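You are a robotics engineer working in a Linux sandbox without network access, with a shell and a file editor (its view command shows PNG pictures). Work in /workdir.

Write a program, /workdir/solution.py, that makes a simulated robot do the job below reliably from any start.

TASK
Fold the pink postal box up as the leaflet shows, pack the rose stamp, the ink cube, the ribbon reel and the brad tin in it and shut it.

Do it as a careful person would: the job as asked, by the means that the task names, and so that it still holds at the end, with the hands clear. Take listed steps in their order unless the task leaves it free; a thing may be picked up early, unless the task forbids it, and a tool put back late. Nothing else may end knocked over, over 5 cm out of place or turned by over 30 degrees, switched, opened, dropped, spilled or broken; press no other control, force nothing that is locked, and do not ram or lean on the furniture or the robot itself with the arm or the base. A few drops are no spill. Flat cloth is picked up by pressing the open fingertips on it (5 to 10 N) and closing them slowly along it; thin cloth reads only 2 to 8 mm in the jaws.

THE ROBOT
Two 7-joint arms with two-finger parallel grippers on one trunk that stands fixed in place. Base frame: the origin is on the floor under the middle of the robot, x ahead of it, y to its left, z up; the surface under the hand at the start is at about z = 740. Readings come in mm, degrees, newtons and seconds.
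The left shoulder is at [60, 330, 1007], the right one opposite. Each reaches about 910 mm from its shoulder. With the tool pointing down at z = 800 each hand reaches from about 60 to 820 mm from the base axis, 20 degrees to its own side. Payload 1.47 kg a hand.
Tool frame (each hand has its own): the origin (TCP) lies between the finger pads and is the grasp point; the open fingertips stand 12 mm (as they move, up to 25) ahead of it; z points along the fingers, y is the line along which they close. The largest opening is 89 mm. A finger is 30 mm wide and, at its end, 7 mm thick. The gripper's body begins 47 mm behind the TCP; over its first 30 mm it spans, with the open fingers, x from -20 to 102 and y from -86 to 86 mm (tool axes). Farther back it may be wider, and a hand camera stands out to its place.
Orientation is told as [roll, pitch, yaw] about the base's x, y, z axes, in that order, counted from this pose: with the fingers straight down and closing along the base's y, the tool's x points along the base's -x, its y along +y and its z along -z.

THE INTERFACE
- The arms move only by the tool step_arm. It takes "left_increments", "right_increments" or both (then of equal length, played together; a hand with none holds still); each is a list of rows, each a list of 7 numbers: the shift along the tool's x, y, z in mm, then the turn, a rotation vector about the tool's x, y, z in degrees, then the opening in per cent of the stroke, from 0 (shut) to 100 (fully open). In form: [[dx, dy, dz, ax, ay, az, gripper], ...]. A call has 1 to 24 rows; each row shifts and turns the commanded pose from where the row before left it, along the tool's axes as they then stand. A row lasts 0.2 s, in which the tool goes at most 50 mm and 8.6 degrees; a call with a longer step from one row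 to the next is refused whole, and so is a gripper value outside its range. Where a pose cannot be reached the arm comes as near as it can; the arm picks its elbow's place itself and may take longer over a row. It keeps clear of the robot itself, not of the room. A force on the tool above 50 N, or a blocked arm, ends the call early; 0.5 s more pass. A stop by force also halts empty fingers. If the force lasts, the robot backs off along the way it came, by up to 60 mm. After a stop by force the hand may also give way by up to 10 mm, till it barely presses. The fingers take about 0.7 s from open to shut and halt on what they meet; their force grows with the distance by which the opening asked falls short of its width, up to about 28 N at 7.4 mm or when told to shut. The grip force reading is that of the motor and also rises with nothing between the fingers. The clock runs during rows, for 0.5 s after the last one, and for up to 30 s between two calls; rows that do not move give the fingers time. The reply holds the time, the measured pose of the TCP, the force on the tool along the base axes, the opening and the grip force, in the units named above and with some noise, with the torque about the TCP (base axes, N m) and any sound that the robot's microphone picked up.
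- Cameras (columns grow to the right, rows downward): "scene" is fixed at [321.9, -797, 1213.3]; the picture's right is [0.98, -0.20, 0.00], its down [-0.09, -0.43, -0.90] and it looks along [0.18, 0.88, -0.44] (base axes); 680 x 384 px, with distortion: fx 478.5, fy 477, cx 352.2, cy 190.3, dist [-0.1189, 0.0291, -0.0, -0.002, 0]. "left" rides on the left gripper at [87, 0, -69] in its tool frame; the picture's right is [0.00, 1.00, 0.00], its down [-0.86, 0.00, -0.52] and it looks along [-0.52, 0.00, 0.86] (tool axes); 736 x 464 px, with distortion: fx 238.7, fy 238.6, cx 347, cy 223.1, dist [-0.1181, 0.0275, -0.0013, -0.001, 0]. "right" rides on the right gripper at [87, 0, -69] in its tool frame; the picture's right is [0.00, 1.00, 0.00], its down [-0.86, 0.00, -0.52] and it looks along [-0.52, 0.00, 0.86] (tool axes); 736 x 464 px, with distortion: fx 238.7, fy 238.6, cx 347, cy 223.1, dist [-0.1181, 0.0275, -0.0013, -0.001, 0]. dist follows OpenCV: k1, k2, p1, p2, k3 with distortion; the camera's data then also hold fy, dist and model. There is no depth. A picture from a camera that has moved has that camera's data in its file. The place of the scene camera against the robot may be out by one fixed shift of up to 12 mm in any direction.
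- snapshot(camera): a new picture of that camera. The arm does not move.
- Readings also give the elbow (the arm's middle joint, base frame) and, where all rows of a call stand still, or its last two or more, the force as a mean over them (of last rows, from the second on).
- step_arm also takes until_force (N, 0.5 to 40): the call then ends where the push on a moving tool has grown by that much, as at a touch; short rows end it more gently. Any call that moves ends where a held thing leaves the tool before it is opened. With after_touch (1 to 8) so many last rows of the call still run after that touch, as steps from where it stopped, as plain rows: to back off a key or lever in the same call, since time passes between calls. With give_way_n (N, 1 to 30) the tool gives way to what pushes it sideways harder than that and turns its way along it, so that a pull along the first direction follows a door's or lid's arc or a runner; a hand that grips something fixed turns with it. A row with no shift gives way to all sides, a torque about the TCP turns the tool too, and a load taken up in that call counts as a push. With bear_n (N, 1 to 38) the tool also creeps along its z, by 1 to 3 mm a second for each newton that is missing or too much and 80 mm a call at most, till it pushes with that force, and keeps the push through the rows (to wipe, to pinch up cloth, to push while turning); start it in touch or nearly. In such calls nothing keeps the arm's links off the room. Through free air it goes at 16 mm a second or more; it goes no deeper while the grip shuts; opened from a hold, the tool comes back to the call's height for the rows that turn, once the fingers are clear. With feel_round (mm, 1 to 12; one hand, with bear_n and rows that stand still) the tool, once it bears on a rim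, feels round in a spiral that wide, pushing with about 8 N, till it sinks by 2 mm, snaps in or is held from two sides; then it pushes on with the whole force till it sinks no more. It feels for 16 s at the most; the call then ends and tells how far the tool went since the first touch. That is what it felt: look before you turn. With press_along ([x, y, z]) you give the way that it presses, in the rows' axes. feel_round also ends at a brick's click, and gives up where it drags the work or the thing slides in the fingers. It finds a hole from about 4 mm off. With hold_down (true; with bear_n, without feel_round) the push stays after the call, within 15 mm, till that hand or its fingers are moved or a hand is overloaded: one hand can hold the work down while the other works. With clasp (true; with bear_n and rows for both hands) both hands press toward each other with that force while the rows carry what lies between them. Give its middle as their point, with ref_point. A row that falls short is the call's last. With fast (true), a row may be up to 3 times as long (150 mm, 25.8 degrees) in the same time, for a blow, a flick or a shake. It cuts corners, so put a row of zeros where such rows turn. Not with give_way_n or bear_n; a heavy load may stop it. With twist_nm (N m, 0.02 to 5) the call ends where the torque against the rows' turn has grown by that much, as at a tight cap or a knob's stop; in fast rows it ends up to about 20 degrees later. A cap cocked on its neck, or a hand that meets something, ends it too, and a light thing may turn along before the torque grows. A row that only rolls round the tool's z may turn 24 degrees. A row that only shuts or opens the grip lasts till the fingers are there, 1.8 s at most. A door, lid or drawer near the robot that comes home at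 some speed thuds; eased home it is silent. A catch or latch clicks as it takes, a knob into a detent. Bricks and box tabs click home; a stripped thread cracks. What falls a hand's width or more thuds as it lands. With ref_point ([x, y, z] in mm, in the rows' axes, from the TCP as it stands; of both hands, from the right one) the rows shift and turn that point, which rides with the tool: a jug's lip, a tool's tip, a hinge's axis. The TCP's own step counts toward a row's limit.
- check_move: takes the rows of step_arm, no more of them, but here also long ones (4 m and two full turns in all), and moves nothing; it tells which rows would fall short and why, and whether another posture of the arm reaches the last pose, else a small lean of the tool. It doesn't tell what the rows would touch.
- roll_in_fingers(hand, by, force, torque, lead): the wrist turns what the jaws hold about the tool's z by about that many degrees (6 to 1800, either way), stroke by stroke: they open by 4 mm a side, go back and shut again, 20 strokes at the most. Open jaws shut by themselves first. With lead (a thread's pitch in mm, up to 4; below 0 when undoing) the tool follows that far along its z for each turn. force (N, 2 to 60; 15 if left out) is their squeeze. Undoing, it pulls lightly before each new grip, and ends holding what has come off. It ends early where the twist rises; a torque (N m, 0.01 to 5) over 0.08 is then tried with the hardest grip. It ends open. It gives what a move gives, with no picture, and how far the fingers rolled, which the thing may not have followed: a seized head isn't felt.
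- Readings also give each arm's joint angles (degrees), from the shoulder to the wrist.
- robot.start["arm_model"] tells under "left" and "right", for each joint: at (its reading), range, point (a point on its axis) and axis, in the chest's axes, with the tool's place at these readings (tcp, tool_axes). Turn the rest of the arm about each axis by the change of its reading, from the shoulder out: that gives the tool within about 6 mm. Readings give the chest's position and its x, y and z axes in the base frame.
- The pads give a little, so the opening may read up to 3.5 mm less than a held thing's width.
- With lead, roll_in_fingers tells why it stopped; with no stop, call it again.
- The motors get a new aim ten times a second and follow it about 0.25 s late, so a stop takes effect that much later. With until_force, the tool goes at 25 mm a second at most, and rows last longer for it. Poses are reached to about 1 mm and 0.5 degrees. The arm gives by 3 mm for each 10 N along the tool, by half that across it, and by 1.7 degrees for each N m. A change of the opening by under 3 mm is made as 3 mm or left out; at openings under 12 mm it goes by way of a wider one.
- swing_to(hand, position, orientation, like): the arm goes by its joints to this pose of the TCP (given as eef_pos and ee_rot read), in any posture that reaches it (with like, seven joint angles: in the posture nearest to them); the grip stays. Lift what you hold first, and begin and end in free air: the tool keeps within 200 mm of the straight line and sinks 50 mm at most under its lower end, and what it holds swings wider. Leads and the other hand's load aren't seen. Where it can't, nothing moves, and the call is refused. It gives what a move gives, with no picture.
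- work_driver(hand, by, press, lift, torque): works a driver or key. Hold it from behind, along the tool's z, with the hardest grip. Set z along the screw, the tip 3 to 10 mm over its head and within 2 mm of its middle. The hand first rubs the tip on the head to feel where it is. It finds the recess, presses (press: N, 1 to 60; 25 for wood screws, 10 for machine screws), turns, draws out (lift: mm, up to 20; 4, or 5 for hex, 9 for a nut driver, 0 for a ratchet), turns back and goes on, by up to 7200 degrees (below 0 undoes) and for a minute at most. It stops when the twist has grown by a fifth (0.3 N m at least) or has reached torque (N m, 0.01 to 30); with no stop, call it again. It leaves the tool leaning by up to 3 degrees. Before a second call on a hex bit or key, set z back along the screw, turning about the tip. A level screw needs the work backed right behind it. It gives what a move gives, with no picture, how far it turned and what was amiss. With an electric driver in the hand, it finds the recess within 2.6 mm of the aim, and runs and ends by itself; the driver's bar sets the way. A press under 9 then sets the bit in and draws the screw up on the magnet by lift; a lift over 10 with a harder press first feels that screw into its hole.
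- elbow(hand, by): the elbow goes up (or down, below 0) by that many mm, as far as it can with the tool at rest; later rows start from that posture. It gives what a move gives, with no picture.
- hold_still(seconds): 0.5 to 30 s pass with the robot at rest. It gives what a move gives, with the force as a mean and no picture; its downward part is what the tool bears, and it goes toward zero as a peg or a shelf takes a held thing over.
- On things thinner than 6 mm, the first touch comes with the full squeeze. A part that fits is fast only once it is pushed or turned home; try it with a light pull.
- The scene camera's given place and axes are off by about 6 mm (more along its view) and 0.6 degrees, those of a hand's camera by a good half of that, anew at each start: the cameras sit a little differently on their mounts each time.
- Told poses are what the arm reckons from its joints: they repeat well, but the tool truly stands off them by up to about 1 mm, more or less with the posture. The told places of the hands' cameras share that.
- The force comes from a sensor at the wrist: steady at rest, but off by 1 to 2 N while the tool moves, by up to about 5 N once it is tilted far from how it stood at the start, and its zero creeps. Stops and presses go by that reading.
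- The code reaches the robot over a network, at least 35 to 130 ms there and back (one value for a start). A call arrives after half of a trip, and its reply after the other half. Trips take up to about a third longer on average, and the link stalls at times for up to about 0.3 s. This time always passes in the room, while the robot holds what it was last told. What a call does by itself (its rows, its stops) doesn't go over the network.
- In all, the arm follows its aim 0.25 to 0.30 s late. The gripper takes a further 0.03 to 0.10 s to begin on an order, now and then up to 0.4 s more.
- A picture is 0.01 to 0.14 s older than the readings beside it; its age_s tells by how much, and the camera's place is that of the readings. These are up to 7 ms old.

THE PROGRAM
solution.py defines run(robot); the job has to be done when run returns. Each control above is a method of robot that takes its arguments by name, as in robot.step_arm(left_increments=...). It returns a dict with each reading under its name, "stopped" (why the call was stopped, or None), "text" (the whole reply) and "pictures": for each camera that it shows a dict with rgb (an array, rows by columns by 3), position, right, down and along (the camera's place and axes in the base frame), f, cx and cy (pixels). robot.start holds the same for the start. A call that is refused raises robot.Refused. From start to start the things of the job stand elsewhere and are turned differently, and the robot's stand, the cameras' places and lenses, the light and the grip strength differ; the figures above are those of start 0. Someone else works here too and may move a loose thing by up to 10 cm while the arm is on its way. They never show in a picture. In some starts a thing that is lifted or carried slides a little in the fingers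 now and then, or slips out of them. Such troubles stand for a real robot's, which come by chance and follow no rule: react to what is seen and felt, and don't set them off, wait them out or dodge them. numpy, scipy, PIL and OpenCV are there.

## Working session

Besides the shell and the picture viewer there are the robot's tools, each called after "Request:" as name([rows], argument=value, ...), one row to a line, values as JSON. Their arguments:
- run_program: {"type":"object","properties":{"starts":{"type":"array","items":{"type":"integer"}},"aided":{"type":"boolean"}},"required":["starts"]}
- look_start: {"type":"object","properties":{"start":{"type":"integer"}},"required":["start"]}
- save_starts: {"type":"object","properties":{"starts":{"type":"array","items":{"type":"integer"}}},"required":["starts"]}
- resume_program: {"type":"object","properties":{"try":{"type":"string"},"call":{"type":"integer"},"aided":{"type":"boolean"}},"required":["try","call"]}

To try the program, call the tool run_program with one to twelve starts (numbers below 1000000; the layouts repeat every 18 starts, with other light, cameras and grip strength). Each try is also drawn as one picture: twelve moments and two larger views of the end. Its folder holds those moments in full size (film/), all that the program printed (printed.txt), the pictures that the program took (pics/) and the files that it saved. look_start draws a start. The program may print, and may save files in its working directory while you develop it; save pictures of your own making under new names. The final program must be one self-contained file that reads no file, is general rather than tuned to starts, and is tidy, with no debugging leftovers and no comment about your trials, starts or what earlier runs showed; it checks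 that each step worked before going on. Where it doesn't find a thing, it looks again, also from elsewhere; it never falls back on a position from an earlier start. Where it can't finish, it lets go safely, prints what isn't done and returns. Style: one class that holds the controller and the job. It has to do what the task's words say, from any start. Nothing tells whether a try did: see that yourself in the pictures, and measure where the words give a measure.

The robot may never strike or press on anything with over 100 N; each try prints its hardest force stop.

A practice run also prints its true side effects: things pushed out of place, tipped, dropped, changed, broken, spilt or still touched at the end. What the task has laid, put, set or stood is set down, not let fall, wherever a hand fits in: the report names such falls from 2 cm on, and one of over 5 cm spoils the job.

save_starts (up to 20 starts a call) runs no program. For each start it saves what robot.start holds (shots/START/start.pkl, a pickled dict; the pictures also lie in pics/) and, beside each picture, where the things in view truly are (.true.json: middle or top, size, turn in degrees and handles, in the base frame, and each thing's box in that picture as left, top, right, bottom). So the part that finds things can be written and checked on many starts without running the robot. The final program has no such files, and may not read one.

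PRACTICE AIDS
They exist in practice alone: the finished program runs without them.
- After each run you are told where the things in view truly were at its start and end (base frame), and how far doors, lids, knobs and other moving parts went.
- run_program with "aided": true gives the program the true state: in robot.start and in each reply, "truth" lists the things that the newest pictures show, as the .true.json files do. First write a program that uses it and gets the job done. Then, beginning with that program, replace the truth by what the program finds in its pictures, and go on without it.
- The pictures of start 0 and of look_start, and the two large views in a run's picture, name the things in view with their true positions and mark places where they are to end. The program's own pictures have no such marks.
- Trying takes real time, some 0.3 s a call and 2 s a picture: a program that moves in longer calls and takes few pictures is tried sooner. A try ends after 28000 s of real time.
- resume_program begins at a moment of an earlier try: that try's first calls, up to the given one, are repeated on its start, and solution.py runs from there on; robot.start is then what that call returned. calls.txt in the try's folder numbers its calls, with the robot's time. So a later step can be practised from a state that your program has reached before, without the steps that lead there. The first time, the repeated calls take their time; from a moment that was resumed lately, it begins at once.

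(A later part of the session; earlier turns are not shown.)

```bash
cd /workdir; cat src/a_head.py src/b_motion.py
```

```text
"""Folds the pink postal box, packs the four things in it and shuts it.

Lengths are in mm, angles in degrees, forces in N. Most moves are laid out in the box
frame: its origin is on the table under the middle of the box's floor, x points away
from the robot, y toward the front wall and z up. Where the lid lies to the robot's left,
that frame is a mirror image and the two hands swap their parts.
"""
import re
from collections import namedtuple
from itertools import product

import cv2
import numpy as np
from scipy import ndimage
from scipy.spatial import cKDTree
from scipy.spatial.transform import Rotation

X, Y, Z = np.eye(3)
HANDS = ('left', 'right')
SIGN = {'left': 1, 'right': -1, 'far': 1, 'near': -1, 'front': 1, 'back': -1}
TABLE = 740.0
STROKE = 88.7
TOOL_DOWN = np.diag([-1.0, 1.0, -1.0])
JOINT_STIFFNESS = np.array([1700, 1100, 760, 850, 420, 600, 600]) * 1000.0

# Where the left hand looks from: x, y, height over the table and yaw.
SURVEY = [(390, 170, 324, 0), (470, 190, 294, 90), (590, 150, 294, 180), (480, 130, 214, 180)]
WIDER_SURVEY = [(540, 350, 294, 180), (420, 380, 324, 90), (340, 190, 324, 90)]

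# The room on the table that folding takes, as x and y ranges. The blank fills the first four.
WORK_ROOM = np.array([(-135, 145, -140, 140), (-124, 124, -290, 0), (-76, 76, -332, 0),
                      (-82, 82, 0, 192), (-50, 0, 0, 232), (0, 172, -70, -15), (-42, 42, -460, 0)])

Pose = namedtuple('Pose', 'position axes gap')

# `height` and `part` tell how high and how large the part is that shows the thing's colour.
Thing = namedtuple('Thing', 'length width round height part radius berth')
THINGS = {
    'rose stamp': Thing(50, 36, False, 17, 1, 31, (-33, -35)),
    'ink cube': Thing(35, 35, False, 17, 1, 25, (33, -36)),
    'ribbon reel': Thing(50, 50, True, 16, .92, 25, (-33, 30)),
    'brad tin': Thing(44, 44, True, 20, .8, 22, (34, 28)),
}


def vec(*values):
    return np.array(values, float)


def unit(v):
    return v / np.linalg.norm(v, axis=-1, keepdims=True)


def cos_sin(angle):
    return np.cos(np.radians(angle)), np.sin(np.radians(angle))


def turn(axis, angle):
    return Rotation.from_rotvec(np.multiply(axis, np.radians(angle))).as_matrix()


def wrap(angle, period=360):
    return (angle + period / 2) % period - period / 2


def sweep(start, end, step):
    """Even steps of at most `step` from `start` (left out) to `end`."""
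    return np.linspace(start, end, int(np.ceil(abs(end - start) / step)) + 1)[1:]


def tool(yaw=0, lean=(0, 0)):
    """The axes of a tool that is turned by `yaw` and whose wrist then leans toward x and y."""
    return turn((-lean[1], lean[0], 0), 1) @ turn(Z, yaw) @ TOOL_DOWN


def tool_along(x, z):
    return np.stack([x, np.cross(z, x), z], 1)


def bearings(hand, axes):
    """The yaw and lean of base-frame tool axes, the yaw within the range of that wrist."""
    wrist = -axes[:, 2]
    lean = wrist[:2] / (np.hypot(*wrist[:2]) + 1e-9) * np.degrees(np.arccos(min(wrist[2], 1)))
    upright = TOOL_DOWN @ tool(0, lean).T @ axes @ TOOL_DOWN
    yaw, middle = np.degrees(np.arctan2(upright[1, 0], upright[0, 0])), 145 * SIGN[hand]
    return vec(middle + wrap(yaw - middle), *lean)


def tip_lead(gap):
    """How far the fingertips stand ahead of the TCP."""
    return np.interp(gap / STROKE, [0, .25, .5, .75, 1], [24.5, 25.3, 23.8, 19.6, 12.2])


def hand_blocks(gap):
    """The hand as blocks in its tool frame: x range, half width along y and z range."""
    return [(-15, 15, gap / 2 + 12, -16, tip_lead(gap)), (-15, 15, gap / 2 + 21, -35, -16),
            (-20, 20, 48 + .4 * gap, -75, -35), (-35, 35, 50, -250, -45),
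            (20, 102, 20, -98, -55), (-57, -35, 25, -115, -80)]


def lid_frame(back, lid=0):
    """The lid's crease, the way along the lid and its inner normal at these fold angles."""
    c, s = cos_sin(back)
    crease = vec(0, -81.5 - 51.1 * c, 1.5 + 51.1 * s)
    c, s = cos_sin(back + lid)
    return crease, vec(0, -c, s), vec(0, s, c)


def cut_pattern():
    """The blank's panels as name: (parent, point on its crease, way out, flat outline)."""
    def both(half):
        return half + [(-x, y) for x, y in half[::-1]]

    panels = {
        'floor': (None, None, None, both([(81.5, -81.5), (81.5, 81.5)])),
        'front': ('floor', (0, 81.5), Y, both([(81.5, 81.5), (81.5, 132.6)])),
        'rim': ('front', (0, 132.6), Y, both([(78.6, 132.6), (78.6, 139.4)])),
        'inner': ('rim', (0, 139.4), Y, both([(78.6, 139.4), (76.1, 188.1)])),
        'back': ('floor', (0, -81.5), -Y, both([(81.5, -132.6), (81.5, -81.5)])),
        'lid': ('back', (0, -132.6), -Y, both([(77, -285.5), (77, -132.6)])),
        'flap': ('lid', (0, -285.5), -Y, both([(61, -328.9), (73, -285.5)])),
    }
    wall = [(81.5, -78.3), (132.5, -78.3), (132.5, 78.3), (81.5, 78.3)]
    ear = [(84, 78.3), (130.5, 78.3), (130.5, 117.5), (120.6, 137.6), (84, 137.6)]
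    wing = [(77, -137.6), (77, -280), (120, -262.8), (120, -186), (114, -174),
            (107.5, -162.6), (98, -149.6), (88, -141.4)]
    for side in ('near', 'far'):
        sx = SIGN[side]
        panels[side] = ('floor', (81.5 * sx, 0), X * sx, [(x * sx, y) for x, y in wall])
        panels[f'{side} wing'] = ('lid', (77 * sx, 0), X * sx, [(x * sx, y) for x, y in wing])
        for end in ('back', 'front'):
            sy = SIGN[end]
            outline = [(x * sx, y * sy) for x, y in ear]
            panels[f'{side} {end} ear'] = (side, (0, 78.3 * sy), Y * sy, outline)
    return panels


PANELS = cut_pattern()


class BoxPacker:
    """The controller and the job."""

    def __init__(self, robot):
        self.robot = robot
        self.now = robot.start
        self.arm_model = robot.start['arm_model']
        self.told = {hand: self.pose(hand) for hand in HANDS}
        self.tare = {hand: np.zeros(3) for hand in HANDS}
        self.sounds = ''
        self.holding = None
        self.carrying = self.way_back = None
        self.front_hand, self.back_hand = HANDS
        self.mirror = 1
        self.set_place((0, 0, 0))
        self.angles = dict.fromkeys(PANELS, 0.0)
        self.creased = []
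        self.edges = {name: self.panel_edges(name) for name in PANELS}
        self.mounts = {hand: np.zeros(6) for hand in HANDS}
        self.whites = {}
        self.things = {}
        self.clutter = np.zeros((0, 3))
        self.table_edge = None

    # ------------------------------------------------------------------ poses and forces

    def pose(self, hand):
        turned = Rotation.from_euler('xyz', self.now[f'{hand}_ee_rot'], degrees=True).as_matrix()
        return Pose(vec(*self.now[f'{hand}_eef_pos']), turned @ TOOL_DOWN,
                    self.now[f'{hand}_grip_width'])

    def at(self, point, axes, gap=0, offset=(0, 0, 0)):
        """The pose that puts the fingertips' middle, or a point at `offset` from it in tool
        axes, at a point of the box frame."""
        tcp = point - axes @ (offset + Z * tip_lead(gap))
        return Pose(self.to_base(tcp), self.axes @ axes * (1, self.mirror, 1), gap)

    def tip(self, hand, offset=(0, 0, 0)):
        position, axes, gap = self.pose(hand)
        return self.to_box(position + axes * (1, self.mirror, 1) @ (offset + Z * tip_lead(gap)))

    def force(self, hand):
        return (self.now[f'{hand}_wrist_force'] - self.tare[hand]) @ self.axes

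    def give(self, hand, force):
        """How far the arm gives, in the base frame, under a force on its fingertips."""
        model, (position, axes, _) = self.arm_model[hand], self.pose(hand)
        frame, origin = np.transpose(self.now['chest axes']), vec(*self.now['chest position'])
        levers = []
        for axis, point, zero, angle in zip(model['axis'], model['point'], model['at'],
                                            self.now[f'{hand}_joint angles']):
            axis, point = frame @ axis, frame @ point + origin
            bend = turn(axis, angle - zero)
            frame, origin = bend @ frame, bend @ (origin - point) + point
            levers.append(np.cross(axis, position + 24 * axes[:, 2] - point))
        compliance = np.transpose(levers) / JOINT_STIFFNESS @ levers + .14 * np.eye(3)
        return compliance @ self.axes @ force

    def loaded(self, hand, pose, force):
        """The aim that brings the hand to `pose` against this force on it."""
        return pose._replace(position=pose.position - self.give(hand, force))

    def bearing(self, hand, force):
        """The aim at which a hand that rests on something feels this force."""
        return self.loaded(hand, self.told[hand], force - self.force(hand))

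    def shifted(self, hand, shift):
        return self.told[hand]._replace(position=self.told[hand].position + self.axes @ shift)

    # ------------------------------------------------------------------ moving

    @staticmethod
    def divide(start, path, step):
        """Fills in poses so that no step of the path is too long for one row."""
        poses = []
        for end in path:
            shift = end.position - start.position
            spin = Rotation.from_matrix(start.axes.T @ end.axes).as_rotvec(degrees=True)
            count = int(max(np.linalg.norm(shift) / step, np.linalg.norm(spin) / 8.2) - 1e-6) + 1
            poses += [Pose(start.position + shift * part, start.axes @ turn(spin, part), end.gap)
                      for part in np.arange(1, count + 1) / count]
            start = end
        return poses

    @staticmethod
    def increments(start, path):
        rows = []
        for end in path:
            shift = (end.position - start.position) @ start.axes
            spin = Rotation.from_matrix(start.axes.T @ end.axes).as_rotvec(degrees=True)
            rows.append(np.r_[shift, spin, np.clip(100 * end.gap / STROKE, 0, 100)].tolist())
            start = end
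        return rows

    def take(self, reply):
        self.now = reply
        self.sounds += str(reply.get('heard', ''))
        return reply['stopped']

    def sync(self, *hands):
        for hand in hands:
            self.told[hand] = self.pose(hand)._replace(gap=self.told[hand].gap)

    def move(self, paths, step=45, **options):
        """Plays a path of poses with each given hand. Returns whether a touch ended it.

        Card that slides off a finger stops a call like a dropped thing does. The paths
        then go on, and a hand that was pressing presses again.
        """
        restarts = 0
        while paths:
            paths = {hand: self.divide(self.told[hand], path, step) for hand, path in paths.items()}
            count = min(24, max(map(len, paths.values())))
            rows = {}
            for hand, path in paths.items():
                part = (path + path[-1:] * count)[:count]
                rows[f'{hand}_increments'] = self.increments(self.told[hand], part)
            stopped = self.take(self.robot.step_arm(**rows, **options))
            self.told.update({hand: path[:count][-1] for hand, path in paths.items()})
            if not stopped:
                self.check_arrival(*paths)
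                paths = {hand: path[count:] for hand, path in paths.items() if path[count:]}
                continue
            aims, restarts = dict(self.told), restarts + 1
            self.sync(*HANDS)
            touched = 'as much as was asked' in stopped
            if not touched and (self.carrying or restarts > 5 or 'left the tool' not in stopped):
                raise RuntimeError(stopped)
            for hand in set(HANDS) - set(paths):
                if np.linalg.norm(aims[hand].position - self.told[hand].position) > 2:
                    self.go(hand, aims[hand])
            if touched:
                return True
            row = int(re.search(r'row (\d+)', stopped)[1])
            paths = {hand: path[row - 1:] or path[-1:] for hand, path in paths.items()}
        return False

    def check_arrival(self, *hands):
        for hand in hands:
            aim, pose = self.told[hand], self.pose(hand)
            miss = pose.position - aim.position - self.give(hand, self.force(hand))
            askew = np.degrees(Rotation.from_matrix(aim.axes.T @ pose.axes).magnitude())
            if np.linalg.norm(miss) > 12 or askew > 8:
                self.sync(hand)
                raise RuntimeError(f'the {hand} hand fell short of its aim')

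    def go(self, hand, *path, **options):
        return self.move({hand: path}, **options)

    def wait(self, seconds):
        self.take(self.robot.hold_still(seconds=seconds))

    def grip(self, hand, gap):
        """Sets the jaws and returns the opening that they reach."""
        self.go(hand, *[self.told[hand]._replace(gap=gap)] * 3)
        return self.pose(hand).gap

    def settle(self, hand):
        """With the hand in free air, takes its measured pose and force as the new zero."""
        self.go(hand, self.told[hand])
        self.sync(hand)
        self.tare[hand] = vec(*self.now[f'{hand}_wrist_force'])

    def lower(self, hand, pose, force=4):
        """Brings a hand down to a pose with care for what may be in its way."""
        if self.go(hand, pose, step=5, until_force=force):
            raise RuntimeError(f'something is in the way of the {hand} hand')

    # ------------------------------------------------------------------ keeping clear

    def obstacles(self, without=None):
        """The tops of all that stands on the table, as base-frame points."""
        tops = [self.clutter]
        for name, (axes, shift) in self.panel_frames().items():
            rim = self.edges[name][2]
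            flat = np.concatenate([rim, *((rim[::3] - rim.mean(0)) * part + rim.mean(0)
                                          for part in (.25, .5, .75))])
            points = flat @ axes.T + shift
            tops.append(self.to_base(points[points[:, 2] > 6]))
        for name, (x, y, _) in self.things.items():
            if name != without:
                ring = np.transpose([*cos_sin(np.arange(0, 360, 15)), np.zeros(24)])
                tops += [ring * THINGS[name].radius * part + (x, y, TABLE + 24) for part in (.4, .95)]
        return np.concatenate(tops)

    @staticmethod
    def clearance(pose, tops):
        """How far the hand in this pose stays from posts that reach up to these points."""
        tops, least = tops[(abs(tops[:, :2] - pose.position[:2]) < 200).all(1)], 50
        for x0, x1, y, z0, z1 in hand_blocks(pose.gap):
            middle, half = vec(x0 + x1, 0, z0 + z1) / 2, vec(x1 - x0, 2 * y, z1 - z0) / 2
            level = (pose.position + pose.axes @ middle)[2]
            local = (np.minimum(tops, (np.inf, np.inf, level)) - pose.position) @ pose.axes
            least = (abs(local - middle) - half).max(1).min(initial=least)
        return least

    def reaches(self, hand, pose):
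        """Whether the arm's length and its wrist's turn suffice for a pose."""
        shoulder = vec(60, 330 * SIGN[hand], 0) + self.now['chest position']
        arm = pose.position - 247 * pose.axes[:, 2] - shoulder
        along = arm @ pose.axes[:, 2]
        length = np.hypot(along, np.sqrt(arm @ arm - along ** 2) - 76)
        yaw = SIGN[hand] * bearings(hand, pose.axes)[0]
        heading = SIGN[hand] * np.degrees(np.arctan2(arm[1], arm[0]))
        return length < 632 and -20 < yaw < 310 and abs(yaw - heading - 180) < 150

    def route(self, hand, goal, height):
        """The way to `goal` that crosses over as low as is safe, with the fingertips at
        `height` at least, and that turns the tool the way its wrist allows."""
        start, tops = self.told[hand], self.obstacles(self.carrying)
        for level in np.arange(height, 290, 20) + TABLE + 24:
            ends = [np.r_[pose.position[:2], max(pose.position[2], level), bearings(hand, pose.axes)]
                    for pose in (start, goal)]
            change = ends[1] - ends[0]
            count = max(np.linalg.norm(change[:3]) / 44, np.linalg.norm(change[3:]) / 7.5)
            poses = [Pose(stage[:3], tool(stage[3], stage[4:]), goal.gap)
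                     for stage in np.linspace(*ends, int(count) + 2)]
            if all(self.clearance(pose, tops) > 14 for pose in poses):
                break
        return [poses[0]._replace(gap=start.gap), *poses[1:], goal]

    def travel(self, goals, height=75):
        """Takes hands through free air to their goals."""
        self.move({hand: self.route(hand, goal, height) for hand, goal in goals.items()})
        self.move({hand: [goal] for hand, goal in goals.items()})
        self.sync(*goals)
        self.tare.update({hand: vec(*self.now[f'{hand}_wrist_force']) for hand in goals})

    def park(self, hand):
        """Takes a hand out of the other one's way."""
        pose = Pose(vec(380, 400 * SIGN[hand], TABLE + 290), tool(180), 0)
        if np.linalg.norm(self.told[hand].position - pose.position) > 10:
            self.travel({hand: pose})

    def withdraw(self, hand, distance):
        """Draws a hand back along its fingers."""
        self.sync(hand)
        pose = self.told[hand]
        self.go(hand, *(pose._replace(position=pose.position - far * pose.axes[:, 2])
                        for far in (3, 12, distance)), step=30)
```

```bash
cd /workdir; cat src/f_fold.py
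```

```text
    # ------------------------------------------------------------------ holding the box

    def hold_floor(self, hand, spot, yaw=0):
        """Presses the box's floor to the table with fingertips that lean out of the way."""
        if self.holding == (hand, spot) and self.force(hand)[2] > 20:
            return
        self.let_go()
        axes = tool(yaw, (0, 40 * np.sign(spot[1])))
        self.travel({hand: self.at((*spot, 75), axes)})
        self.look()
        self.go(hand, self.at((*spot, 75), axes), self.at((*spot, 14), axes))
        self.holding = (hand, spot)
        self.go(hand, self.at((*spot, -4), axes), step=4, until_force=3)
        for force in (26, 30, 30):
            self.go(hand, self.bearing(hand, Z * force), step=5)
        if self.force(hand)[2] < 25 or not 0 < self.tip(hand)[2] < 11:
            raise RuntimeError("the fingertips don't bear on the box's floor")

    def hold_front(self):
        """Takes the front wall between the fingers and holds the tray down by it."""
        hand = self.front_hand
        if self.holding != (hand, 'front'):
            self.let_go()
            self.travel({hand: self.at((0, 78.3, 75), tool(), 32)})
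            self.look()
            self.go(hand, self.at((0, 78.3, 60), tool(), 32))
            self.lower(hand, self.at((0, 78.3, 22), tool(), 32))
            self.holding = (hand, 'front')
            if not 7 < self.grip(hand, 0) < 14:
                raise RuntimeError('the front wall is not between the fingers')
        self.go(hand, self.loaded(hand, self.at((0, 78.3, 22), tool()), Z * 10))

    def let_go(self):
        """Takes the hand that holds the box off it."""
        if self.holding:
            (hand, spot), self.holding = self.holding, None
            if spot == 'front':
                self.sync(hand)
                self.grip(hand, 32)
            self.withdraw(hand, 100)

    # ------------------------------------------------------------------ folding the tray

    def finger_back(self, crease, out, axes):
        """For a shut upright hand: the pose that puts its back so far out from a crease and
        its tip so high, and the offset of that back."""
        offset = np.round(-out @ axes) * 7
        return lambda far, high: self.at(crease + out * far + Z * high, axes, 0, offset), offset

    def lift_edge(self, hand, crease, out, width, axes, push, stiffness, top):
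        """Raises a flat panel by pressing on its cut edge with the back of a finger, just
        clear of the table, and swinging that about the crease. Returns the table's height."""
        def where():
            point = self.tip(hand, offset) - crease
            return point @ out, point[2]

        def arc(angle):
            c, s = cos_sin(angle)
            bending = min(190, stiffness * angle) / width
            force = (out * c + Z * s) * push + (out * s - Z * c) * bending
            return self.loaded(hand, finger(edge - width + width * c, level + width * s), force)

        finger, offset = self.finger_back(crease, out, axes)
        holder = self.holding[0]
        self.go(hand, finger(width + 5, 75), finger(width + 5, 27))
        self.lower(hand, finger(width + 5, 3.5))
        self.settle(hand)
        level = .3
        for probe in (.3, -.9, -2.1, -3.3):
            self.go(hand, *[finger(width + 5, probe)] * 2)
            if self.force(hand)[2] > 1.5:
                level = where()[1] + .35 + .03 * self.force(hand)[2]
                break
        self.go(hand, finger(width + 5, level), finger(width + 3, level))
        for far in width - np.arange(0, 8, 2):
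            self.sync(hand)
            self.go(hand, finger(far + 1, level), finger(far - 1, level))
            if self.force(hand) @ out > 1.5:
                break
        edge, preload = where()[0], []
        for part in (.6, 1):
            yielding = self.give(hand, out * push * part)
            yielding[2] *= .6 if yielding[2] < 0 else .9
            pose = finger(edge - part, level)
            preload.append(pose._replace(position=pose.position - yielding))
        self.move({hand: preload,
                   holder: [self.bearing(holder, Z * 30 - out * push * part) for part in (.3, .45)]})
        edge = where()[0] - .25 * (push - self.force(hand) @ out)
        self.go(hand, *map(arc, sweep(0, top, 7)))
        self.move({hand: [finger(edge + 9, width * cos_sin(top)[1] - 4), finger(edge + 9, 7)],
                   holder: [self.bearing(holder, Z * 30)]})
        return level

    def fold_side(self, side):
        """Folds a side wall so far over that it springs back to upright."""
        def on_wall(angle, pushing=True):
            c, s = cos_sin(angle)
            if angle <= 90:
                pose = finger(51 * c + 1.5 * s - np.interp(angle, [30, 60], [2, 0]), max(low, 51 * s - 9))
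                force = out * np.interp(angle, [30, 50, 90], [9, 5, 4])
            else:
                radius = np.interp(angle, [90, 110], [42, 38])
                pose = finger(radius * c + 1.5 * s, 1.5 + radius * s - 1.5 * c)
                force = (out * s - Z * c) * np.interp(angle, [90, 160], [5, 11])
            return self.loaded(hand, pose, force * pushing)

        hand, out, axes = self.back_hand, X * SIGN[side], tool(-90)
        if not self.holding:
            self.park(hand)
        self.hold_floor(self.front_hand, (-15 * out[0], 25), 90 - 90 * out[0])
        self.travel({hand: self.at(145 * out + (0, -35, 75), axes)})
        self.look(side)
        low = 5
        if self.angles[side] < 20:
            low = .3 + self.lift_edge(hand, 81.5 * out - 35 * Y, out, 51, axes, 13, 11, 34)
        finger = self.finger_back(81.5 * out - 48 * Y, out, axes)[0]
        self.go(hand, finger(57, self.tip(hand)[2]), finger(56, low + .5), finger(51, low + .5),
                *map(on_wall, (12, 19, 26, 34, 42, 52)))
        if self.angles[side] < 50 and self.force(hand) @ out < 1.5:
            self.go(hand, finger(30, 65))
            return False
        self.go(hand, *map(on_wall, (64, 77, 90, *sweep(90, 160, 12))))
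        self.wait(5)
        self.go(hand, *(on_wall(angle, False) for angle in (140, 122, 105, 98, 92, 86, 80, 70)),
                finger(24, 75))
        self.angles[side] = 89
        for end in ('back', 'front'):
            self.angles[f'{side} {end} ear'] = -28
        self.look(side, f'{side} back ear', f'{side} front ear')
        return self.angles[side] > 82

    def fold_ear(self, side, end):
        """Sweeps an ear far in, so that it springs back to square with its wall."""
        def on_ear(angle, height):
            c, s = cos_sin(angle)
            outside = 1.5 + 15 * abs(c) + 12 * abs(s)
            return finger(85 - 36 * s + outside * c, 78.3 + 36 * c + outside * s, height)

        def finger(x, y, z):
            return self.at((x * SIGN[side], y * SIGN[end], z), axes)

        name, axes = f'{side} {end} ear', tool(0, (0, 10 * SIGN[end]))
        hand, holder = (self.front_hand, self.back_hand)[::SIGN[end]]
        if end == 'back':
            self.hold_floor(holder, (-15, 25))
        else:
            self.hold_floor(holder, (0, -40))
        start = min(self.angles[name], 0) - 15
        self.travel({hand: on_ear(start, 75)})
        self.go(hand, on_ear(start, 55))
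        self.lower(hand, on_ear(start, 27), 6)
        self.go(hand, *(on_ear(angle, np.interp(angle, [0, 60], [27, 19]))
                        for angle in sweep(start, 158, 16)))
        self.wait(4)
        path = [on_ear(angle, 19) for angle in sweep(158, 65, 24)]
        if end == 'front':
            path += [finger(120, 118, 32), *(finger(x, 60, 38) for x in (122, 106, 99, 95, 95, 99, 103, 112))]
        self.go(hand, *path, self.above(path[-1], 75 - self.to_box(path[-1].position)[2] + 24))
        self.angles[name] = 90
        self.look(name)
        return 80 < self.angles[name] < 105

    def roll_front(self):
        """Raises the front wall, rolls the inner wall over the ears and clicks its tabs home."""
        def raising(angle):
            (c, s), radius = cos_sin(angle), np.interp(angle, [18, 41, 70], [63, 65, 68])
            return self.loaded(hand, finger(radius * c, 1.5 + radius * s), (Y * s - Z * c) * 3.5)

        def jaws(inner, height, gap):
            return self.at((-30, inner + gap / 2, height), tool(0, (-15, 0)), gap)

        def rolling(angle, radius, outer=None):
            c, s = cos_sin(angle)
            inner, height = 80 - radius * s + 1.5 * c, 63 + radius * c + 1.5 * s
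            return jaws(inner + 7, height, 0) if outer is None else jaws(inner, height, outer - inner)

        def on_rim(height, force=0):
            return self.loaded(helper, self.at((58, 77, height), tool(-90, (0, -20))), Z * force)

        hand, helper = self.front_hand, self.back_hand
        self.hold_floor(helper, (0, -40))
        finger = self.finger_back(vec(-30, 81.5, 0), Y, tool())[0]
        self.travel({hand: finger(115, 75)})
        self.look('front', 'inner')
        if self.angles['front'] < 30:
            if self.angles['inner'] < 20:
                self.lift_edge(hand, vec(-30, 139.4, 0), Y, 51.7, tool(), 10, 4, 76)
            self.go(hand, *(finger(y - 81.5, z) for y, z in
                            [(199, 7), (192, 6), (183, 8), (176, 13), (167, 17), (154, 18), (143, 20)]))
            if self.force(hand)[1] < 2:
                self.go(hand, finger(90, 25), finger(115, 75))
                return False
            self.go(hand, *map(raising, (25, 33, 42, 55, 68, 81)), jaws(77, 76, 0), jaws(62, 76, 0))
        else:
            self.travel({hand: jaws(85, 95, 0)})
            self.go(hand, jaws(72, 80, 0))
        self.go(hand, rolling(75, 38))
        self.go(hand, *(jaws(50.7, 74.3, gap) for gap in (9, 18, 27, 36, 48)))
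        for stage in ((95, 33, 98), (115, 33, 93), (135, 34, 86), (155, 35, 84)):
            self.go(hand, rolling(*stage), step=6)
            if self.force(hand)[2] > 22:
                raise RuntimeError('the inner wall jams')
        self.go(hand, jaws(67, 28, 16), step=3)
        self.let_go()
        self.go(helper, self.at((50, -10, 90), tool(-45, (0, -30))),
                self.at((58, 40, 85), tool(-90, (0, -20))), on_rim(70), on_rim(62))
        self.settle(helper)
        self.sounds = ''
        for height, force, gap in ((58, 8, 15), (56, 16, 13), (55, 22, 11), (54, 28, 9)):
            self.move({helper: [on_rim(height, force)] * 2,
                       hand: [jaws(82.7 - gap, height - 31, gap)] * 2})
        for force in (31, 36, 41):
            self.go(helper, *[on_rim(54, force)] * 2)
            for height in (19, 16, 13):
                if 'click' not in self.sounds:
                    self.go(hand, *[jaws(73.7, height, 9)] * 2)
            if 'click' in self.sounds:
                break
            self.go(hand, *[jaws(70, 23, 13)] * 2, *[jaws(73.7, 23, 9)] * 3)
        self.wait(1)
        self.go(helper, on_rim(60), self.at((58, 40, 110), tool(-90, (0, -20))))
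        self.travel({helper: self.at((0, -130, 170), tool(-135))})
        self.grip(hand, 32)
        self.go(hand, jaws(62, 90, 32))
        if 'click' in self.sounds:
            self.angles.update(front=90, rim=92, inner=87)
        else:
            self.angles.update(front=50, rim=18, inner=75)
        self.look('front')
        return 'click' in self.sounds and self.angles['front'] > 80

    # ------------------------------------------------------------------ folding the lid

    def raise_back(self):
        """Tips the tray to get a finger under the lid, and swings lid and back wall upright."""
        def tipped(angle):
            tilt = turn(X, -angle)
            return self.at(83 * Y + tilt @ (0, -4.7, 22), tilt @ tool())

        def under_lid(angle, radius=220):
            _, along, inward = lid_frame(angle)
            clear = 1.5 + 7 * abs(cos_sin(angle - 45)[0])
            return self.at(along * radius - inward * clear + (0, -81.5, 1.5), axes)

        hand, axes = self.back_hand, tool(-180, (0, -45))
        self.hold_front()
        self.travel({hand: self.at((0, -365, 70), axes)})
        self.look('back')
        self.go(self.front_hand, *map(tipped, (0, 3, 6, 9, 12, 14)))
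        self.go(hand, self.at((0, -360, 19), axes), self.at((0, -302, 19), axes), step=20)
        self.go(self.front_hand, *map(tipped, (10, 6, 3, 0)))
        self.hold_front()
        self.go(hand, *map(under_lid, sweep(8, 98, 10)))
        self.wait(3)
        self.go(hand, *map(under_lid, sweep(98, 30, 12)), under_lid(26, 290))
        self.travel({hand: self.at((0, -350, 210), tool(-180, (0, -30)))})
        self.angles['back'] = 35
        self.look('back', 'lid')
        return self.angles['back'] > 25

    def fold_wing(self, side):
        """Pinches a wing and rolls it so far that it springs back to square with the lid."""
        def on_wing(angle, gap, distance=120):
            c, s = cos_sin(angle)
            out = X * SIGN[side] * c + inward * s
            point = crease + X * SIGN[side] * 77 + along * distance + out * 43
            return self.at(point, tool_along(out, -along), gap)

        hand, name = self.back_hand, f'{side} wing'
        self.hold_front()
        crease, along, inward = lid_frame(self.angles['back'], self.angles['lid'])
        start = self.angles[name]
        self.travel({hand: on_wing(start, 50, 230)})
        self.go(hand, on_wing(start, 50), step=30)
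        self.grip(hand, 0)
        most = 154 if start < 90 else 28
        self.go(hand, *(on_wing(angle, 0) for angle in sweep(start, most, 8)))
        self.wait(6)
        self.go(hand, *(on_wing(angle, 0) for angle in sweep(most, 90, 8)))
        self.grip(hand, 36)
        self.go(hand, on_wing(90, 36, 235))
        self.travel({hand: self.at((0, -330, 230), tool(-180, (0, -30)))})
        self.angles.update({name: 88, 'flap': -20})
        self.look('back', name, 'flap')
        return 83 < self.angles[name] < 96

    def fold_flap(self):
        """Pinches the flap and folds it. It is left a little open, to lock when tucked in."""
        def on_flap(opening, angle, gap, radius=10):
            crease, along, inward = lid_frame(opening, self.angles['lid'])
            c, s = cos_sin(angle)
            out = along * c + inward * s
            return self.at(crease + along * 152.9 + out * radius, tool_along(X, -out), gap)

        hand, rest, start = self.back_hand, self.angles['back'], self.angles['flap']
        self.hold_front()
        facing = max(start, -10)
        self.travel({hand: on_flap(rest, facing, 62, 80)})
        self.go(hand, on_flap(rest, facing, 62), step=30)
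        self.grip(hand, 0)
        self.go(hand, *(on_flap(*stage, 0) for stage in np.linspace((rest, facing), (18, 115), 17)))
        self.wait(4)
        self.go(hand, *(on_flap(*stage, 0) for stage in np.linspace((18, 115), (rest, 67), 8)[1:]))
        self.grip(hand, 28)
        self.go(hand, on_flap(rest, 67, 28, 80))
        self.travel({hand: self.at((0, -330, 250), tool(-180, (0, -30)))})
        self.angles.update(back=rest - 3, flap=65)
        self.look('back', 'flap')
        return 55 < self.angles['flap'] < 78

    def shut(self):
        """Swings the lid over against a backstop, tucks the flap in and presses the lid home."""
        def front_tip(point, lean):
            return self.at(point, tool(180, (0, lean)), 0, (0, 7, 0))

        def on_lid(angle, distance, lean, gap=0):
            crease, along, inward = lid_frame(min(angle, 89), max(angle - 89, 0))
            axes = tool(-180, (0, -lean))
            corners = [-Y * (gap / 2 + 7), -Y * (gap / 2 if gap else -7)]
            offset = max(corners, key=lambda corner: axes @ corner @ inward)
            return self.at(crease + along * distance - inward * 1.5, axes, gap, offset)

        def astride(angle):
            crease, along, inward = lid_frame(89, angle - 89)
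            upper = crease + along * np.interp(angle, [115, 155], [62, 66]) - inward * 1.5
            span = upper - (0, -83.5 - np.interp(angle, [115, 155], [14, 0]), 38)
            gap, lean = np.linalg.norm(span), np.degrees(np.arctan2(span[2], span[1]))
            return self.at(upper, tool(-180, (0, -lean)), gap, -Y * gap / 2)

        def on_flap(angle, flap, radius=25, clear=0):
            crease, along, inward = lid_frame(89, angle - 89)
            c, s = cos_sin(flap)
            return front_tip(crease + along * 152.9 + (along * c + inward * s) * radius
                             + (along * s - inward * c) * (1.5 + clear), 22)

        def press(paths, force):
            if self.move(paths, until_force=force):
                raise RuntimeError('the lid jams')

        front, back = self.front_hand, self.back_hand
        self.travel({front: front_tip((0, 160, 110), 50), back: on_lid(25, 260, 30)})
        self.look('back')
        low = np.clip(self.angles['back'] - 11, 14, 30)
        self.move({front: [front_tip((0, y, 40), 50) for y in (100, 88, 83.5)],
                   back: [on_lid(low, 220, 60), on_lid(low, 135, 60)]})
        self.go(back, *(on_lid(angle, np.interp(angle, [30, 60, 115], [135, 130, 62]),
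                               np.interp(angle, [30, 70, 120], [60, 65, 50]))
                        for angle in sweep(low, 115, 6)))
        self.go(back, *(on_lid(118, 62, 52, gap) for gap in (18, 36, 54, 71)), astride(121))
        press({back: list(map(astride, sweep(121, 155, 4.3)))}, 10)
        self.go(front, front_tip((0, 125, 60), 50), front_tip((0, 125, 100), 30), on_flap(155, 55, 30, 15))
        self.go(front, *(self.loaded(front, on_flap(155, flap), Y * (flap - 60) / 9)
                         for flap in (65, 75, 85, 93, 101)))
        angles = (158, 161, 164, 167)
        press({front: [self.loaded(front, on_flap(angle, 101), Y * 4.5) for angle in angles],
               back: list(map(astride, angles))}, 12)
        self.go(front, self.shifted(front, (0, 10, 6)), self.shifted(front, (0, 30, 46)))
        self.go(back, *map(astride, (170, 173, 176, 179, 181)), until_force=12)
        self.wait(3)
        self.go(back, self.shifted(back, (0, -8, 10)), self.shifted(back, (0, -48, 70)))
        self.angles.update(back=89, lid=91, flap=88)
        self.travel({front: self.at((15, 150, 170), tool(180)), back: self.at((15, -150, 170), tool(-180))})
        self.look('back', 'lid')
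        return self.angles['back'] > 82 and self.angles['back'] + self.angles['lid'] > 173

    # ------------------------------------------------------------------ the job

    def back_off(self):
        """Sets down what is carried, lets go of the box and takes both hands away."""
        self.sync(*HANDS)
        if self.carrying:
            hand, pose = self.way_back
            if self.pose(hand).gap > THINGS[self.carrying].width - 7:
                self.set_down(hand, pose)
            self.carrying = None
        self.holding = None
        for hand in (self.back_hand, self.front_hand):
            if self.pose(hand).gap > 1:
                self.grip(hand, min(self.pose(hand).gap + 18, STROKE))
            self.withdraw(hand, 45)
        self.park(self.front_hand)
        self.park(self.back_hand)

    def attempt(self, what, step, *arguments):
        """Does a step till its check holds. After a snag it backs off and looks first."""
        snag = None
        for _ in range(5):
            try:
                if snag:
                    self.back_off()
                    if self.things:
                        self.recheck(*self.creased)
                        self.make_room(self.place)
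                snag = None
                if step(*arguments):
                    return
            except (RuntimeError, self.robot.Refused) as error:
                snag = error
        raise RuntimeError(f'could not {what}' + (f': {snag}' if snag else ''))

    def steps(self):
        """The job in the leaflet's order."""
        sides = ('far', 'near')
        return [('find the blank and the four things', self.survey),
                ('fold the near side wall', self.fold_side, 'near'),
                ('draw the blank within reach', self.place_blank),
                ('fold the far side wall', self.fold_side, 'far'),
                *((f'fold the {side} {end} ear', self.fold_ear, side, end)
                  for end in ('back', 'front') for side in sides),
                ('roll the front wall in', self.roll_front),
                ('fold the back wall', self.raise_back),
                *((f'fold the {side} wing', self.fold_wing, side) for side in sides),
                ('fold the flap', self.fold_flap),
                *((f'pack the {name}', self.pack, name) for name in THINGS),
                ('shut the lid', self.shut)]

    def work(self):
        steps = self.steps()
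        try:
            self.unwind()
            while steps:
                self.attempt(*steps[0])
                del steps[0]
            print('The box is folded, packed and shut.')
        except (RuntimeError, self.robot.Refused) as error:
            print(f'Stopped: {error}. Not done: ' + ', '.join(step[0] for step in steps) + '.')
            try:
                self.back_off()
            except (RuntimeError, self.robot.Refused) as error:
                print(f'The hands may not be clear: {error}.')


def run(robot):
    BoxPacker(robot).work()
```

```bash
cd /workdir; cat src/c_vision.py src/d_table.py
```

```text
    # ------------------------------------------------------------------ the box's model

    def set_place(self, place):
        """Puts the box frame at `place`: x, y and turn in the base frame."""
        self.place = np.array(place, float)
        self.origin = vec(place[0], place[1], TABLE)
        self.axes = turn(Z, place[2]) @ np.diag([1, self.mirror, 1])

    def to_box(self, points):
        return (points - self.origin) @ self.axes

    def to_base(self, points):
        return self.origin + np.asarray(points, float) @ self.axes.T

    def panel_frames(self):
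        """For each panel, the turn and shift that take its flat outline to where it is."""
        frames = {'floor': (np.eye(3), np.zeros(3))}
        for name, (parent, crease, out, _) in list(PANELS.items())[1:]:
            axes, shift = frames[parent]
            fold, pivot = turn(np.cross(out, Z), self.angles[name]), vec(*crease, 1.5)
            frames[name] = (axes @ fold, shift + axes @ (pivot - fold @ pivot))
        return frames

    @staticmethod
    def panel_edges(name):
        """A panel's corners and edge normals, and points along its edges with their
        normals and with a mark on those that lie on a crease."""
        corners = np.array(PANELS[name][3], float)
        spans = np.roll(corners, -1, 0) - corners
        normals = unit(spans[:, ::-1] * [1, -1])
        normals *= np.sign(((corners - corners.mean(0)) * normals).sum(1))[:, None]
        creases = [(c, out[:2]) for n, (parent, c, out, _) in PANELS.items()
                   if parent and name in (n, parent)]
        rows = []
        for corner, span, normal in zip(corners, spans, normals):
            length = np.linalg.norm(span)
            creased = any(abs(normal @ out) > .999 and abs((corner - c) @ out) < .1
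                          for c, out in creases)
            for along in np.arange(3, length - 2.9, 4):
                x, y = corner + span * along / length
                tab = 3 * (name == 'inner' and normal[1] > .9 and 25 < abs(x) < 61)
                rows.append([x, y + tab, 1.5, *normal, 0, creased])
        rows = np.array(rows)
        return corners, normals, rows[:, :3], rows[:, 3:6], rows[:, 6] > 0

    def depths(self, eye, points, frames):
        """How far along the rays from `eye` to `points` (1 = there) each panel is hit."""
        depths = {}
        for name, (axes, shift) in frames.items():
            corners, normals = self.edges[name][:2]
            start, rays = (eye - shift) @ axes, (points - eye) @ axes
            face = 3.0 if start[2] > 1.5 else 0.0
            depth = (face - start[2]) / (rays[:, 2] + 1e-9)
            hits = start[:2] + rays[:, :2] * depth[:, None]
            inside = (hits @ normals.T < (corners * normals).sum(1) + .5).all(1)
            depths[name] = np.where(inside & (depth > 0), depth, np.inf)
        return depths

    # ------------------------------------------------------------------ seeing the box

    def snap(self, hand):
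        return self.develop(self.robot.snapshot(camera=hand)['pictures'][hand], hand)

    def develop(self, picture, hand):
        """Balances a picture's colours on the gripper's white body and rates them for pink."""
        if hand not in self.whites:
            body = picture['rgb'][-24:, 250:450].reshape(-1, 3).mean(0)
            self.whites[hand] = body / body.mean()
        colour = cv2.GaussianBlur((picture['rgb'] / self.whites[hand]).astype(np.float32), (0, 0), .9)
        red, green, blue = np.moveaxis(colour, 2, 0)
        pink = (red - green - .5 * np.abs(blue - green - .13 * (red - green))) / (colour.sum(2) + 15)
        rows, columns = np.mgrid[4:pink.shape[0]:8, 4:pink.shape[1]:8].reshape(2, -1)
        lens = np.array([[picture['f'], 0, picture['cx']], [0, picture['fy'], picture['cy']], Z])
        rays = cv2.undistortPoints(np.c_[columns, rows] * 1.0, lens, vec(*picture['dist']))[:, 0]
        votes = np.where(pink > .06, 1, -.5 * (colour.sum(2) > 110))[rows, columns]
        return dict(picture, hand=hand, colour=colour, pink=pink, votes=votes,
                    rays=np.c_[rays, np.ones(len(rays))])

    def camera(self, view):
        """A view's place and axes, corrected by what is known of the camera's mount."""
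        axes = np.array([view['right'], view['down'], view['along']], float)
        mount = self.mounts[view['hand']]
        return view['position'] + mount[:3] @ axes, turn(mount[3:], 1) @ axes

    def project(self, view, points):
        """The pixels of base-frame points; those outside the field of view get -1000."""
        position, axes = self.camera(view)
        x, y, z = np.moveaxis((points - position) @ axes.T, -1, 0)
        x, y = x / np.maximum(z, 1), y / np.maximum(z, 1)
        k1, k2, p1, p2, k3 = view['dist']
        r2 = x * x + y * y
        gain = 1 + r2 * (k1 + r2 * (k2 + r2 * k3))
        u = view['f'] * (x * gain + 2 * p1 * x * y + p2 * (r2 + 2 * x * x)) + view['cx']
        v = view['fy'] * (y * gain + p1 * (r2 + 2 * y * y) + 2 * p2 * x * y) + view['cy']
        return np.where(((z > 1) & (r2 < 4))[..., None], np.stack([u, v], -1), -1000)

    @staticmethod
    def sample(image, pixels, outside=np.nan):
        return cv2.remap(image, pixels.astype(np.float32), None, cv2.INTER_LINEAR,
                         borderValue=[outside] * 3)

    def borders(self, view):
        """The points of the model at which pink should end in this view: their panels,
        their flat places, their pixels and the way out of the pink in the picture."""
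        eye, frames = self.to_box(self.camera(view)[0]), self.panel_frames()
        parts = []
        for name, (axes, shift) in frames.items():
            _, _, flat, normals, creased = self.edges[name]
            rays = flat - (eye - shift) @ axes
            pixel = np.linalg.norm(rays, axis=1, keepdims=True) / view['f']
            along = np.cross(normals, Z)
            out = unit(np.cross(rays, along))
            out *= np.sign((out * normals).sum(1, keepdims=True))
            flat = flat + np.where(creased[:, None], 1.5 * out, -1.5 * Z * np.sign(rays[:, 2:]))
            fluted = ~creased & (-3 * (unit(rays) * normals).sum(1) > 2 * pixel[:, 0])
            parts.append((np.full(len(flat), name), flat, flat @ axes.T + shift,
                          out @ axes.T * pixel, along @ axes.T, fluted))
        names, flat, points, out, along, fluted = map(np.concatenate, zip(*parts))
        within = self.depths(eye, points - 4 * out, frames)
        own = np.select([names == name for name in within], list(within.values()))
        beyond = np.min(list(self.depths(eye, points + 3 * out, frames).values()), 0)
        pixels, ahead, aside = (self.project(view, self.to_base(points + step))
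                                for step in (0, along, out))
        normals = (ahead - pixels)[:, ::-1] * [1, -1]
        normals *= ((aside - pixels) * normals).sum(1, keepdims=True)
        keep = (np.isfinite(own) & (own <= np.min(list(within.values()), 0))
                & (beyond > np.where(fluted, 1.05, 1e6)) & normals.any(1)
                & (pixels > 5).all(1) & (pixels < vec(*view['pink'].shape[::-1]) - 6).all(1))
        return names[keep], flat[keep], pixels[keep], unit(normals[keep])

    def match(self, view, reach):
        """Pairs the model's border points with where pink ends within `reach` pixels."""
        names, flat, pixels, normals = self.borders(view)
        if not len(names):
            return names, flat, pixels, normals, np.zeros(0)
        steps = np.arange(-reach - 4, reach + 4.1, .5)
        line = pixels[:, None] + steps[:, None] * normals[:, None]
        pink = np.nan_to_num(self.sample(view['pink'], line))
        amount = pink * self.sample(view['colour'], line).sum(2)
        drop = np.nan_to_num(amount[:, 4:-10] - amount[:, 10:-4])
        peak = ((drop[:, 1:-1] >= np.maximum(drop[:, :-2], drop[:, 2:]))
                & (drop[:, 1:-1] > np.maximum(5, .45 * amount[:, 5:-11])) & (pink[:, 4:-12] > .06)
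                & (np.minimum(pink[:, 11:-5], pink[:, 15:-1]) < .055))
        worth = peak * drop[:, 1:-1] / (1 + (steps[8:-8] / reach) ** 2)
        rows, best = np.arange(len(names)), worth.argmax(1)
        before, top, after = (drop[rows, best + i] for i in range(3))
        offsets = steps[8 + best] + .25 * (after - before) / (2 * top - before - after + 1e-6)
        keep = peak[rows, best]
        found = pixels + offsets[:, None] * normals
        return names[keep], flat[keep], found[keep], normals[keep], offsets[keep]

    def fit(self, views, free=(), mounts=False, reaches=(10, 6, 3, 2, 2)):
        """Fits the box's place, the `free` panels' angles and, if asked, the cameras'
        mounts to the views. Returns how many border points agree with the result."""
        def load(state):
            self.set_place(state[:3])
            self.angles.update(zip(free, state[3:]))
            if mounts:
                self.mounts = dict(zip(HANDS, state[-12:].reshape(2, 6)))

        def errors(state):
            load(state)
            frames, parts = self.panel_frames(), []
            for view, (names, flat, found, normals, _) in zip(views, matches):
                points = flat.copy()
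                for name in set(names):
                    points[names == name] = flat[names == name] @ frames[name][0].T + frames[name][1]
                pixels = self.project(view, self.to_base(points))
                parts.append(((pixels - found) * normals).sum(1))
            return np.concatenate(parts)

        guess = vec(*self.place, *(self.angles[name] for name in free))
        spread = vec(10, 10, 3, *[5] * len(free))
        state = guess.copy()
        if mounts:
            state = np.r_[state, self.mounts['left'], self.mounts['right']]
            guess, spread = np.r_[guess, np.zeros(12)], np.r_[spread, ([2] * 3 + [.4] * 3) * 2]
        for reach in reaches:
            matches = [self.match(view, reach) for view in views]
            error = errors(state)
            slopes = np.stack([errors(state + d) - error for d in np.eye(len(state)) * .02], 1) / .02
            step = np.zeros(len(state))
            for _ in range(6):
                weight = 1 / (1 + ((error + slopes @ step) / (reach / 3)) ** 2)
                normal = slopes.T * weight @ slopes + np.diag(spread ** -2)
                step = np.linalg.solve(normal, (guess - state) / spread ** 2 - slopes.T * weight @ error)
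            state = state + step
            load(state)
        return int((np.abs(errors(state)) < 1).sum())

    def cover(self, views):
        """The share of the pink in the views that the model covers, less what else it covers."""
        frames, covered = self.panel_frames(), 0
        for view in views:
            position, axes = self.camera(view)
            depths = self.depths(self.to_box(position), self.to_box(position + view['rays'] @ axes), frames)
            covered += view['votes'] @ np.isfinite(np.min(list(depths.values()), 0))
        return covered / (1 + sum((view['votes'] > 0).sum() for view in views))

    def scan(self, views, name):
        """Tries all angles of a panel, and leaves the expected one only for good reason."""
        expected, scores = self.angles[name], {}
        for angle in expected + np.arange(-180, 180, 5):
            if -45 < angle < 125:
                self.angles[name] = angle
                scores[angle] = self.cover(views) - 1e-4 * abs(angle - expected)
        self.angles[name] = max(scores, key=scores.get)

    def search(self, views):
        """Slides and turns the model for as long as it then covers more of the pink."""
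        best, place = self.cover(views), self.place
        for size in (40, 20, 10, 5, 2.5):
            for _ in range(8):
                start = place
                for step in np.r_[np.eye(3), -np.eye(3)] * (size, size, size / 3):
                    self.set_place(place + step)
                    if (score := self.cover(views)) > best:
                        best, place = score, self.place
                if place is start:
                    break
        self.set_place(place)

    def look(self, *unsure):
        """Finds the box anew with both hands' cameras. The `unsure` panels may stand anyhow."""
        self.track([self.snap(hand) for hand in HANDS], unsure)

    def track(self, views, unsure=()):
        self.creased += [name for name in unsure if name not in self.creased]
        for name in unsure:
            self.scan(views, name)
        if self.cover(views) < .8:
            self.search(views)
            for name in unsure:
                self.scan(views, name)
        if self.fit(views, self.creased) < 40 or self.cover(views) < .6:
            raise RuntimeError('the box is not seen well enough')

    @staticmethod
    def table_grid(height, cell=4, middle=(520, 0), reach=(420, 720)):
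        """Base-frame points at a height over the table, rows along x, columns along y."""
        x, y = np.mgrid[-reach[0]:reach[0]:cell, -reach[1]:reach[1]:cell]
        return np.stack([x + middle[0], y + middle[1], np.full(x.shape, TABLE + height)], -1)

    def find_blank(self, views):
        """Searches the table for the flat blank's outline. Returns its middle and turn."""
        grid = self.table_grid(3)
        votes = np.array([self.sample(view['pink'], self.project(view, grid)) for view in views])
        pink = np.where((votes > .05).any(0), 1., np.where(np.isnan(votes).all(0), 0., -1.))
        best = (0, None)
        for yaw in range(-180, 180, 3):
            shape = np.zeros((181, 181), np.uint8)
            for *_, outline in PANELS.values():
                corners = np.array(outline) @ turn(Z, yaw)[:2, :2].T / 4 + 90
                cv2.fillPoly(shape, [np.round(corners[:, ::-1]).astype(np.int32)], 1)
            ring = cv2.dilate(shape, np.ones((9, 9))) - shape
            score = cv2.filter2D(pink, -1, (shape - 2. * ring) / (shape + 2 * ring).sum(),
                                 borderType=cv2.BORDER_CONSTANT)
            if score.max() > best[0]:
                best = (score.max(), vec(*grid.reshape(-1, 3)[score.argmax(), :2], yaw))
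        return best[1] if best[0] > .6 else None

    # ------------------------------------------------------------------ seeing the rest

    @staticmethod
    def likeness(name, colour):
        """How much each pixel has the colour of the named thing, from 0 to 1."""
        total = colour.sum(2) + 15
        red, green, blue = np.moveaxis(colour, 2, 0) / total
        if name == 'rose stamp':
            margin = np.minimum(red - blue - .1, 2 * (green - blue - .035))
        elif name == 'ink cube':
            margin = green - np.maximum(red, blue) - .035
        elif name == 'ribbon reel':
            margin = np.minimum(blue - green - .08, 2 * (red - green - .015))
        else:
            bright = total / (cv2.blur(total, (81, 81)) + 1) - 1.1
            margin = np.min([bright / 4, 3 * (red - blue), 2 * (.06 - abs(red - green)),
                             2 * (.11 - red + blue)], 0)
        return np.clip(.5 + margin / .05, 0, 1).astype(np.float32)

    def spot(self, name, views, cell=3, floor=0, **area):
        """Searches the views for a thing. Returns x, y and turn, or None."""
        length, width, is_round, height, part = THINGS[name][:5]
        grid = self.table_grid(floor + height, cell, **area)
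        maps = [self.sample(self.likeness(name, view['colour']), self.project(view, grid), 0)
                for view in views]
        x, y = np.mgrid[-42:43:cell, -42:43:cell]
        best = (.4, None)
        for yaw in [0] if is_round else np.arange(0, 180 if length > width else 90, 3 * cell):
            c, s = cos_sin(yaw)
            outside = (np.hypot(x, y) - part * length / 2 if is_round else
                       np.maximum(abs(c * x + s * y) - length / 2, abs(c * y - s * x) - width / 2))
            inside = np.clip(.5 - outside / cell, 0, 1)
            ring = (1 - inside) * (outside < 12)
            kernel = inside / inside.sum() - 1.3 * ring / ring.sum()
            scores = np.sort([cv2.filter2D(image, -1, kernel) for image in maps], 0)[-2:].mean(0)
            if scores.max() > best[0]:
                best = (scores.max(), vec(*grid.reshape(-1, 3)[scores.argmax(), :2], yaw))
        return best[1]

    def map_table(self, views):
        """Finds the table's near edge and how high other things may stand on it."""
        grid = self.table_grid(0)
        flat = self.to_box(grid)
        blank = np.min(list(self.depths(1000 * Z, flat.reshape(-1, 3), self.panel_frames()).values()), 0)
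        known = ndimage.distance_transform_edt(np.isinf(blank).reshape(grid.shape[:2])) * 4 < 14
        for place in self.things.values():
            known |= np.linalg.norm(grid[..., :2] - place[:2], axis=2) < 46
        about = ~known & (ndimage.distance_transform_edt(~known) < 8)
        marks, steps = [], []
        for view in views:
            pixels = self.project(view, grid)
            clear = pixels[..., 1] < np.minimum(215 + .6 * abs(pixels[..., 0] - view['cx']), 350)
            colour = np.where(clear[..., None], self.sample(view['colour'], pixels), np.nan)
            shade = np.log(colour + 8)
            if np.isfinite(shade[about]).sum() < 300:
                continue
            odd = shade - np.nanmedian(shade[about], 0)
            slope = [np.gradient(shade, axis=axis) for axis in (0, 1)]
            marks.append(np.where(np.isnan(odd).any(2), np.nan,
                                  (np.ptp(odd, axis=2) > .16) | (odd.mean(2) > .36)
                                  | (np.hypot(*slope).max(2) > .09)))
            usable = ~known & (abs(grid[..., 1]) < 420) & (ndimage.minimum_filter(colour.sum(2), 3) > 45)
            step = np.nan_to_num(slope[0] * usable[..., None])
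            steps.append(abs(step.clip(-.04, .04).mean(1)).sum(1))
        xs = grid[:, 0, 0]
        edge = np.sort(steps, 0)[:-1].sum(0) * (xs < self.place[0] - 40)
        self.table_edge = xs[edge > .6 * edge.max()].max()
        seen = np.isfinite(marks).sum(0)
        clutter = (np.nansum(marks, 0) > .5 * seen) & ~known & (grid[..., 0] > self.table_edge + 12)
        clutter = ndimage.binary_fill_holes(ndimage.binary_closing(clutter, iterations=2))
        clutter = ndimage.binary_opening(clutter)
        grid[..., 2] += np.clip(1.6 * 4 * ndimage.distance_transform_edt(clutter), 45, 250)
        self.clutter = grid[::2, ::2][clutter[::2, ::2]]
```

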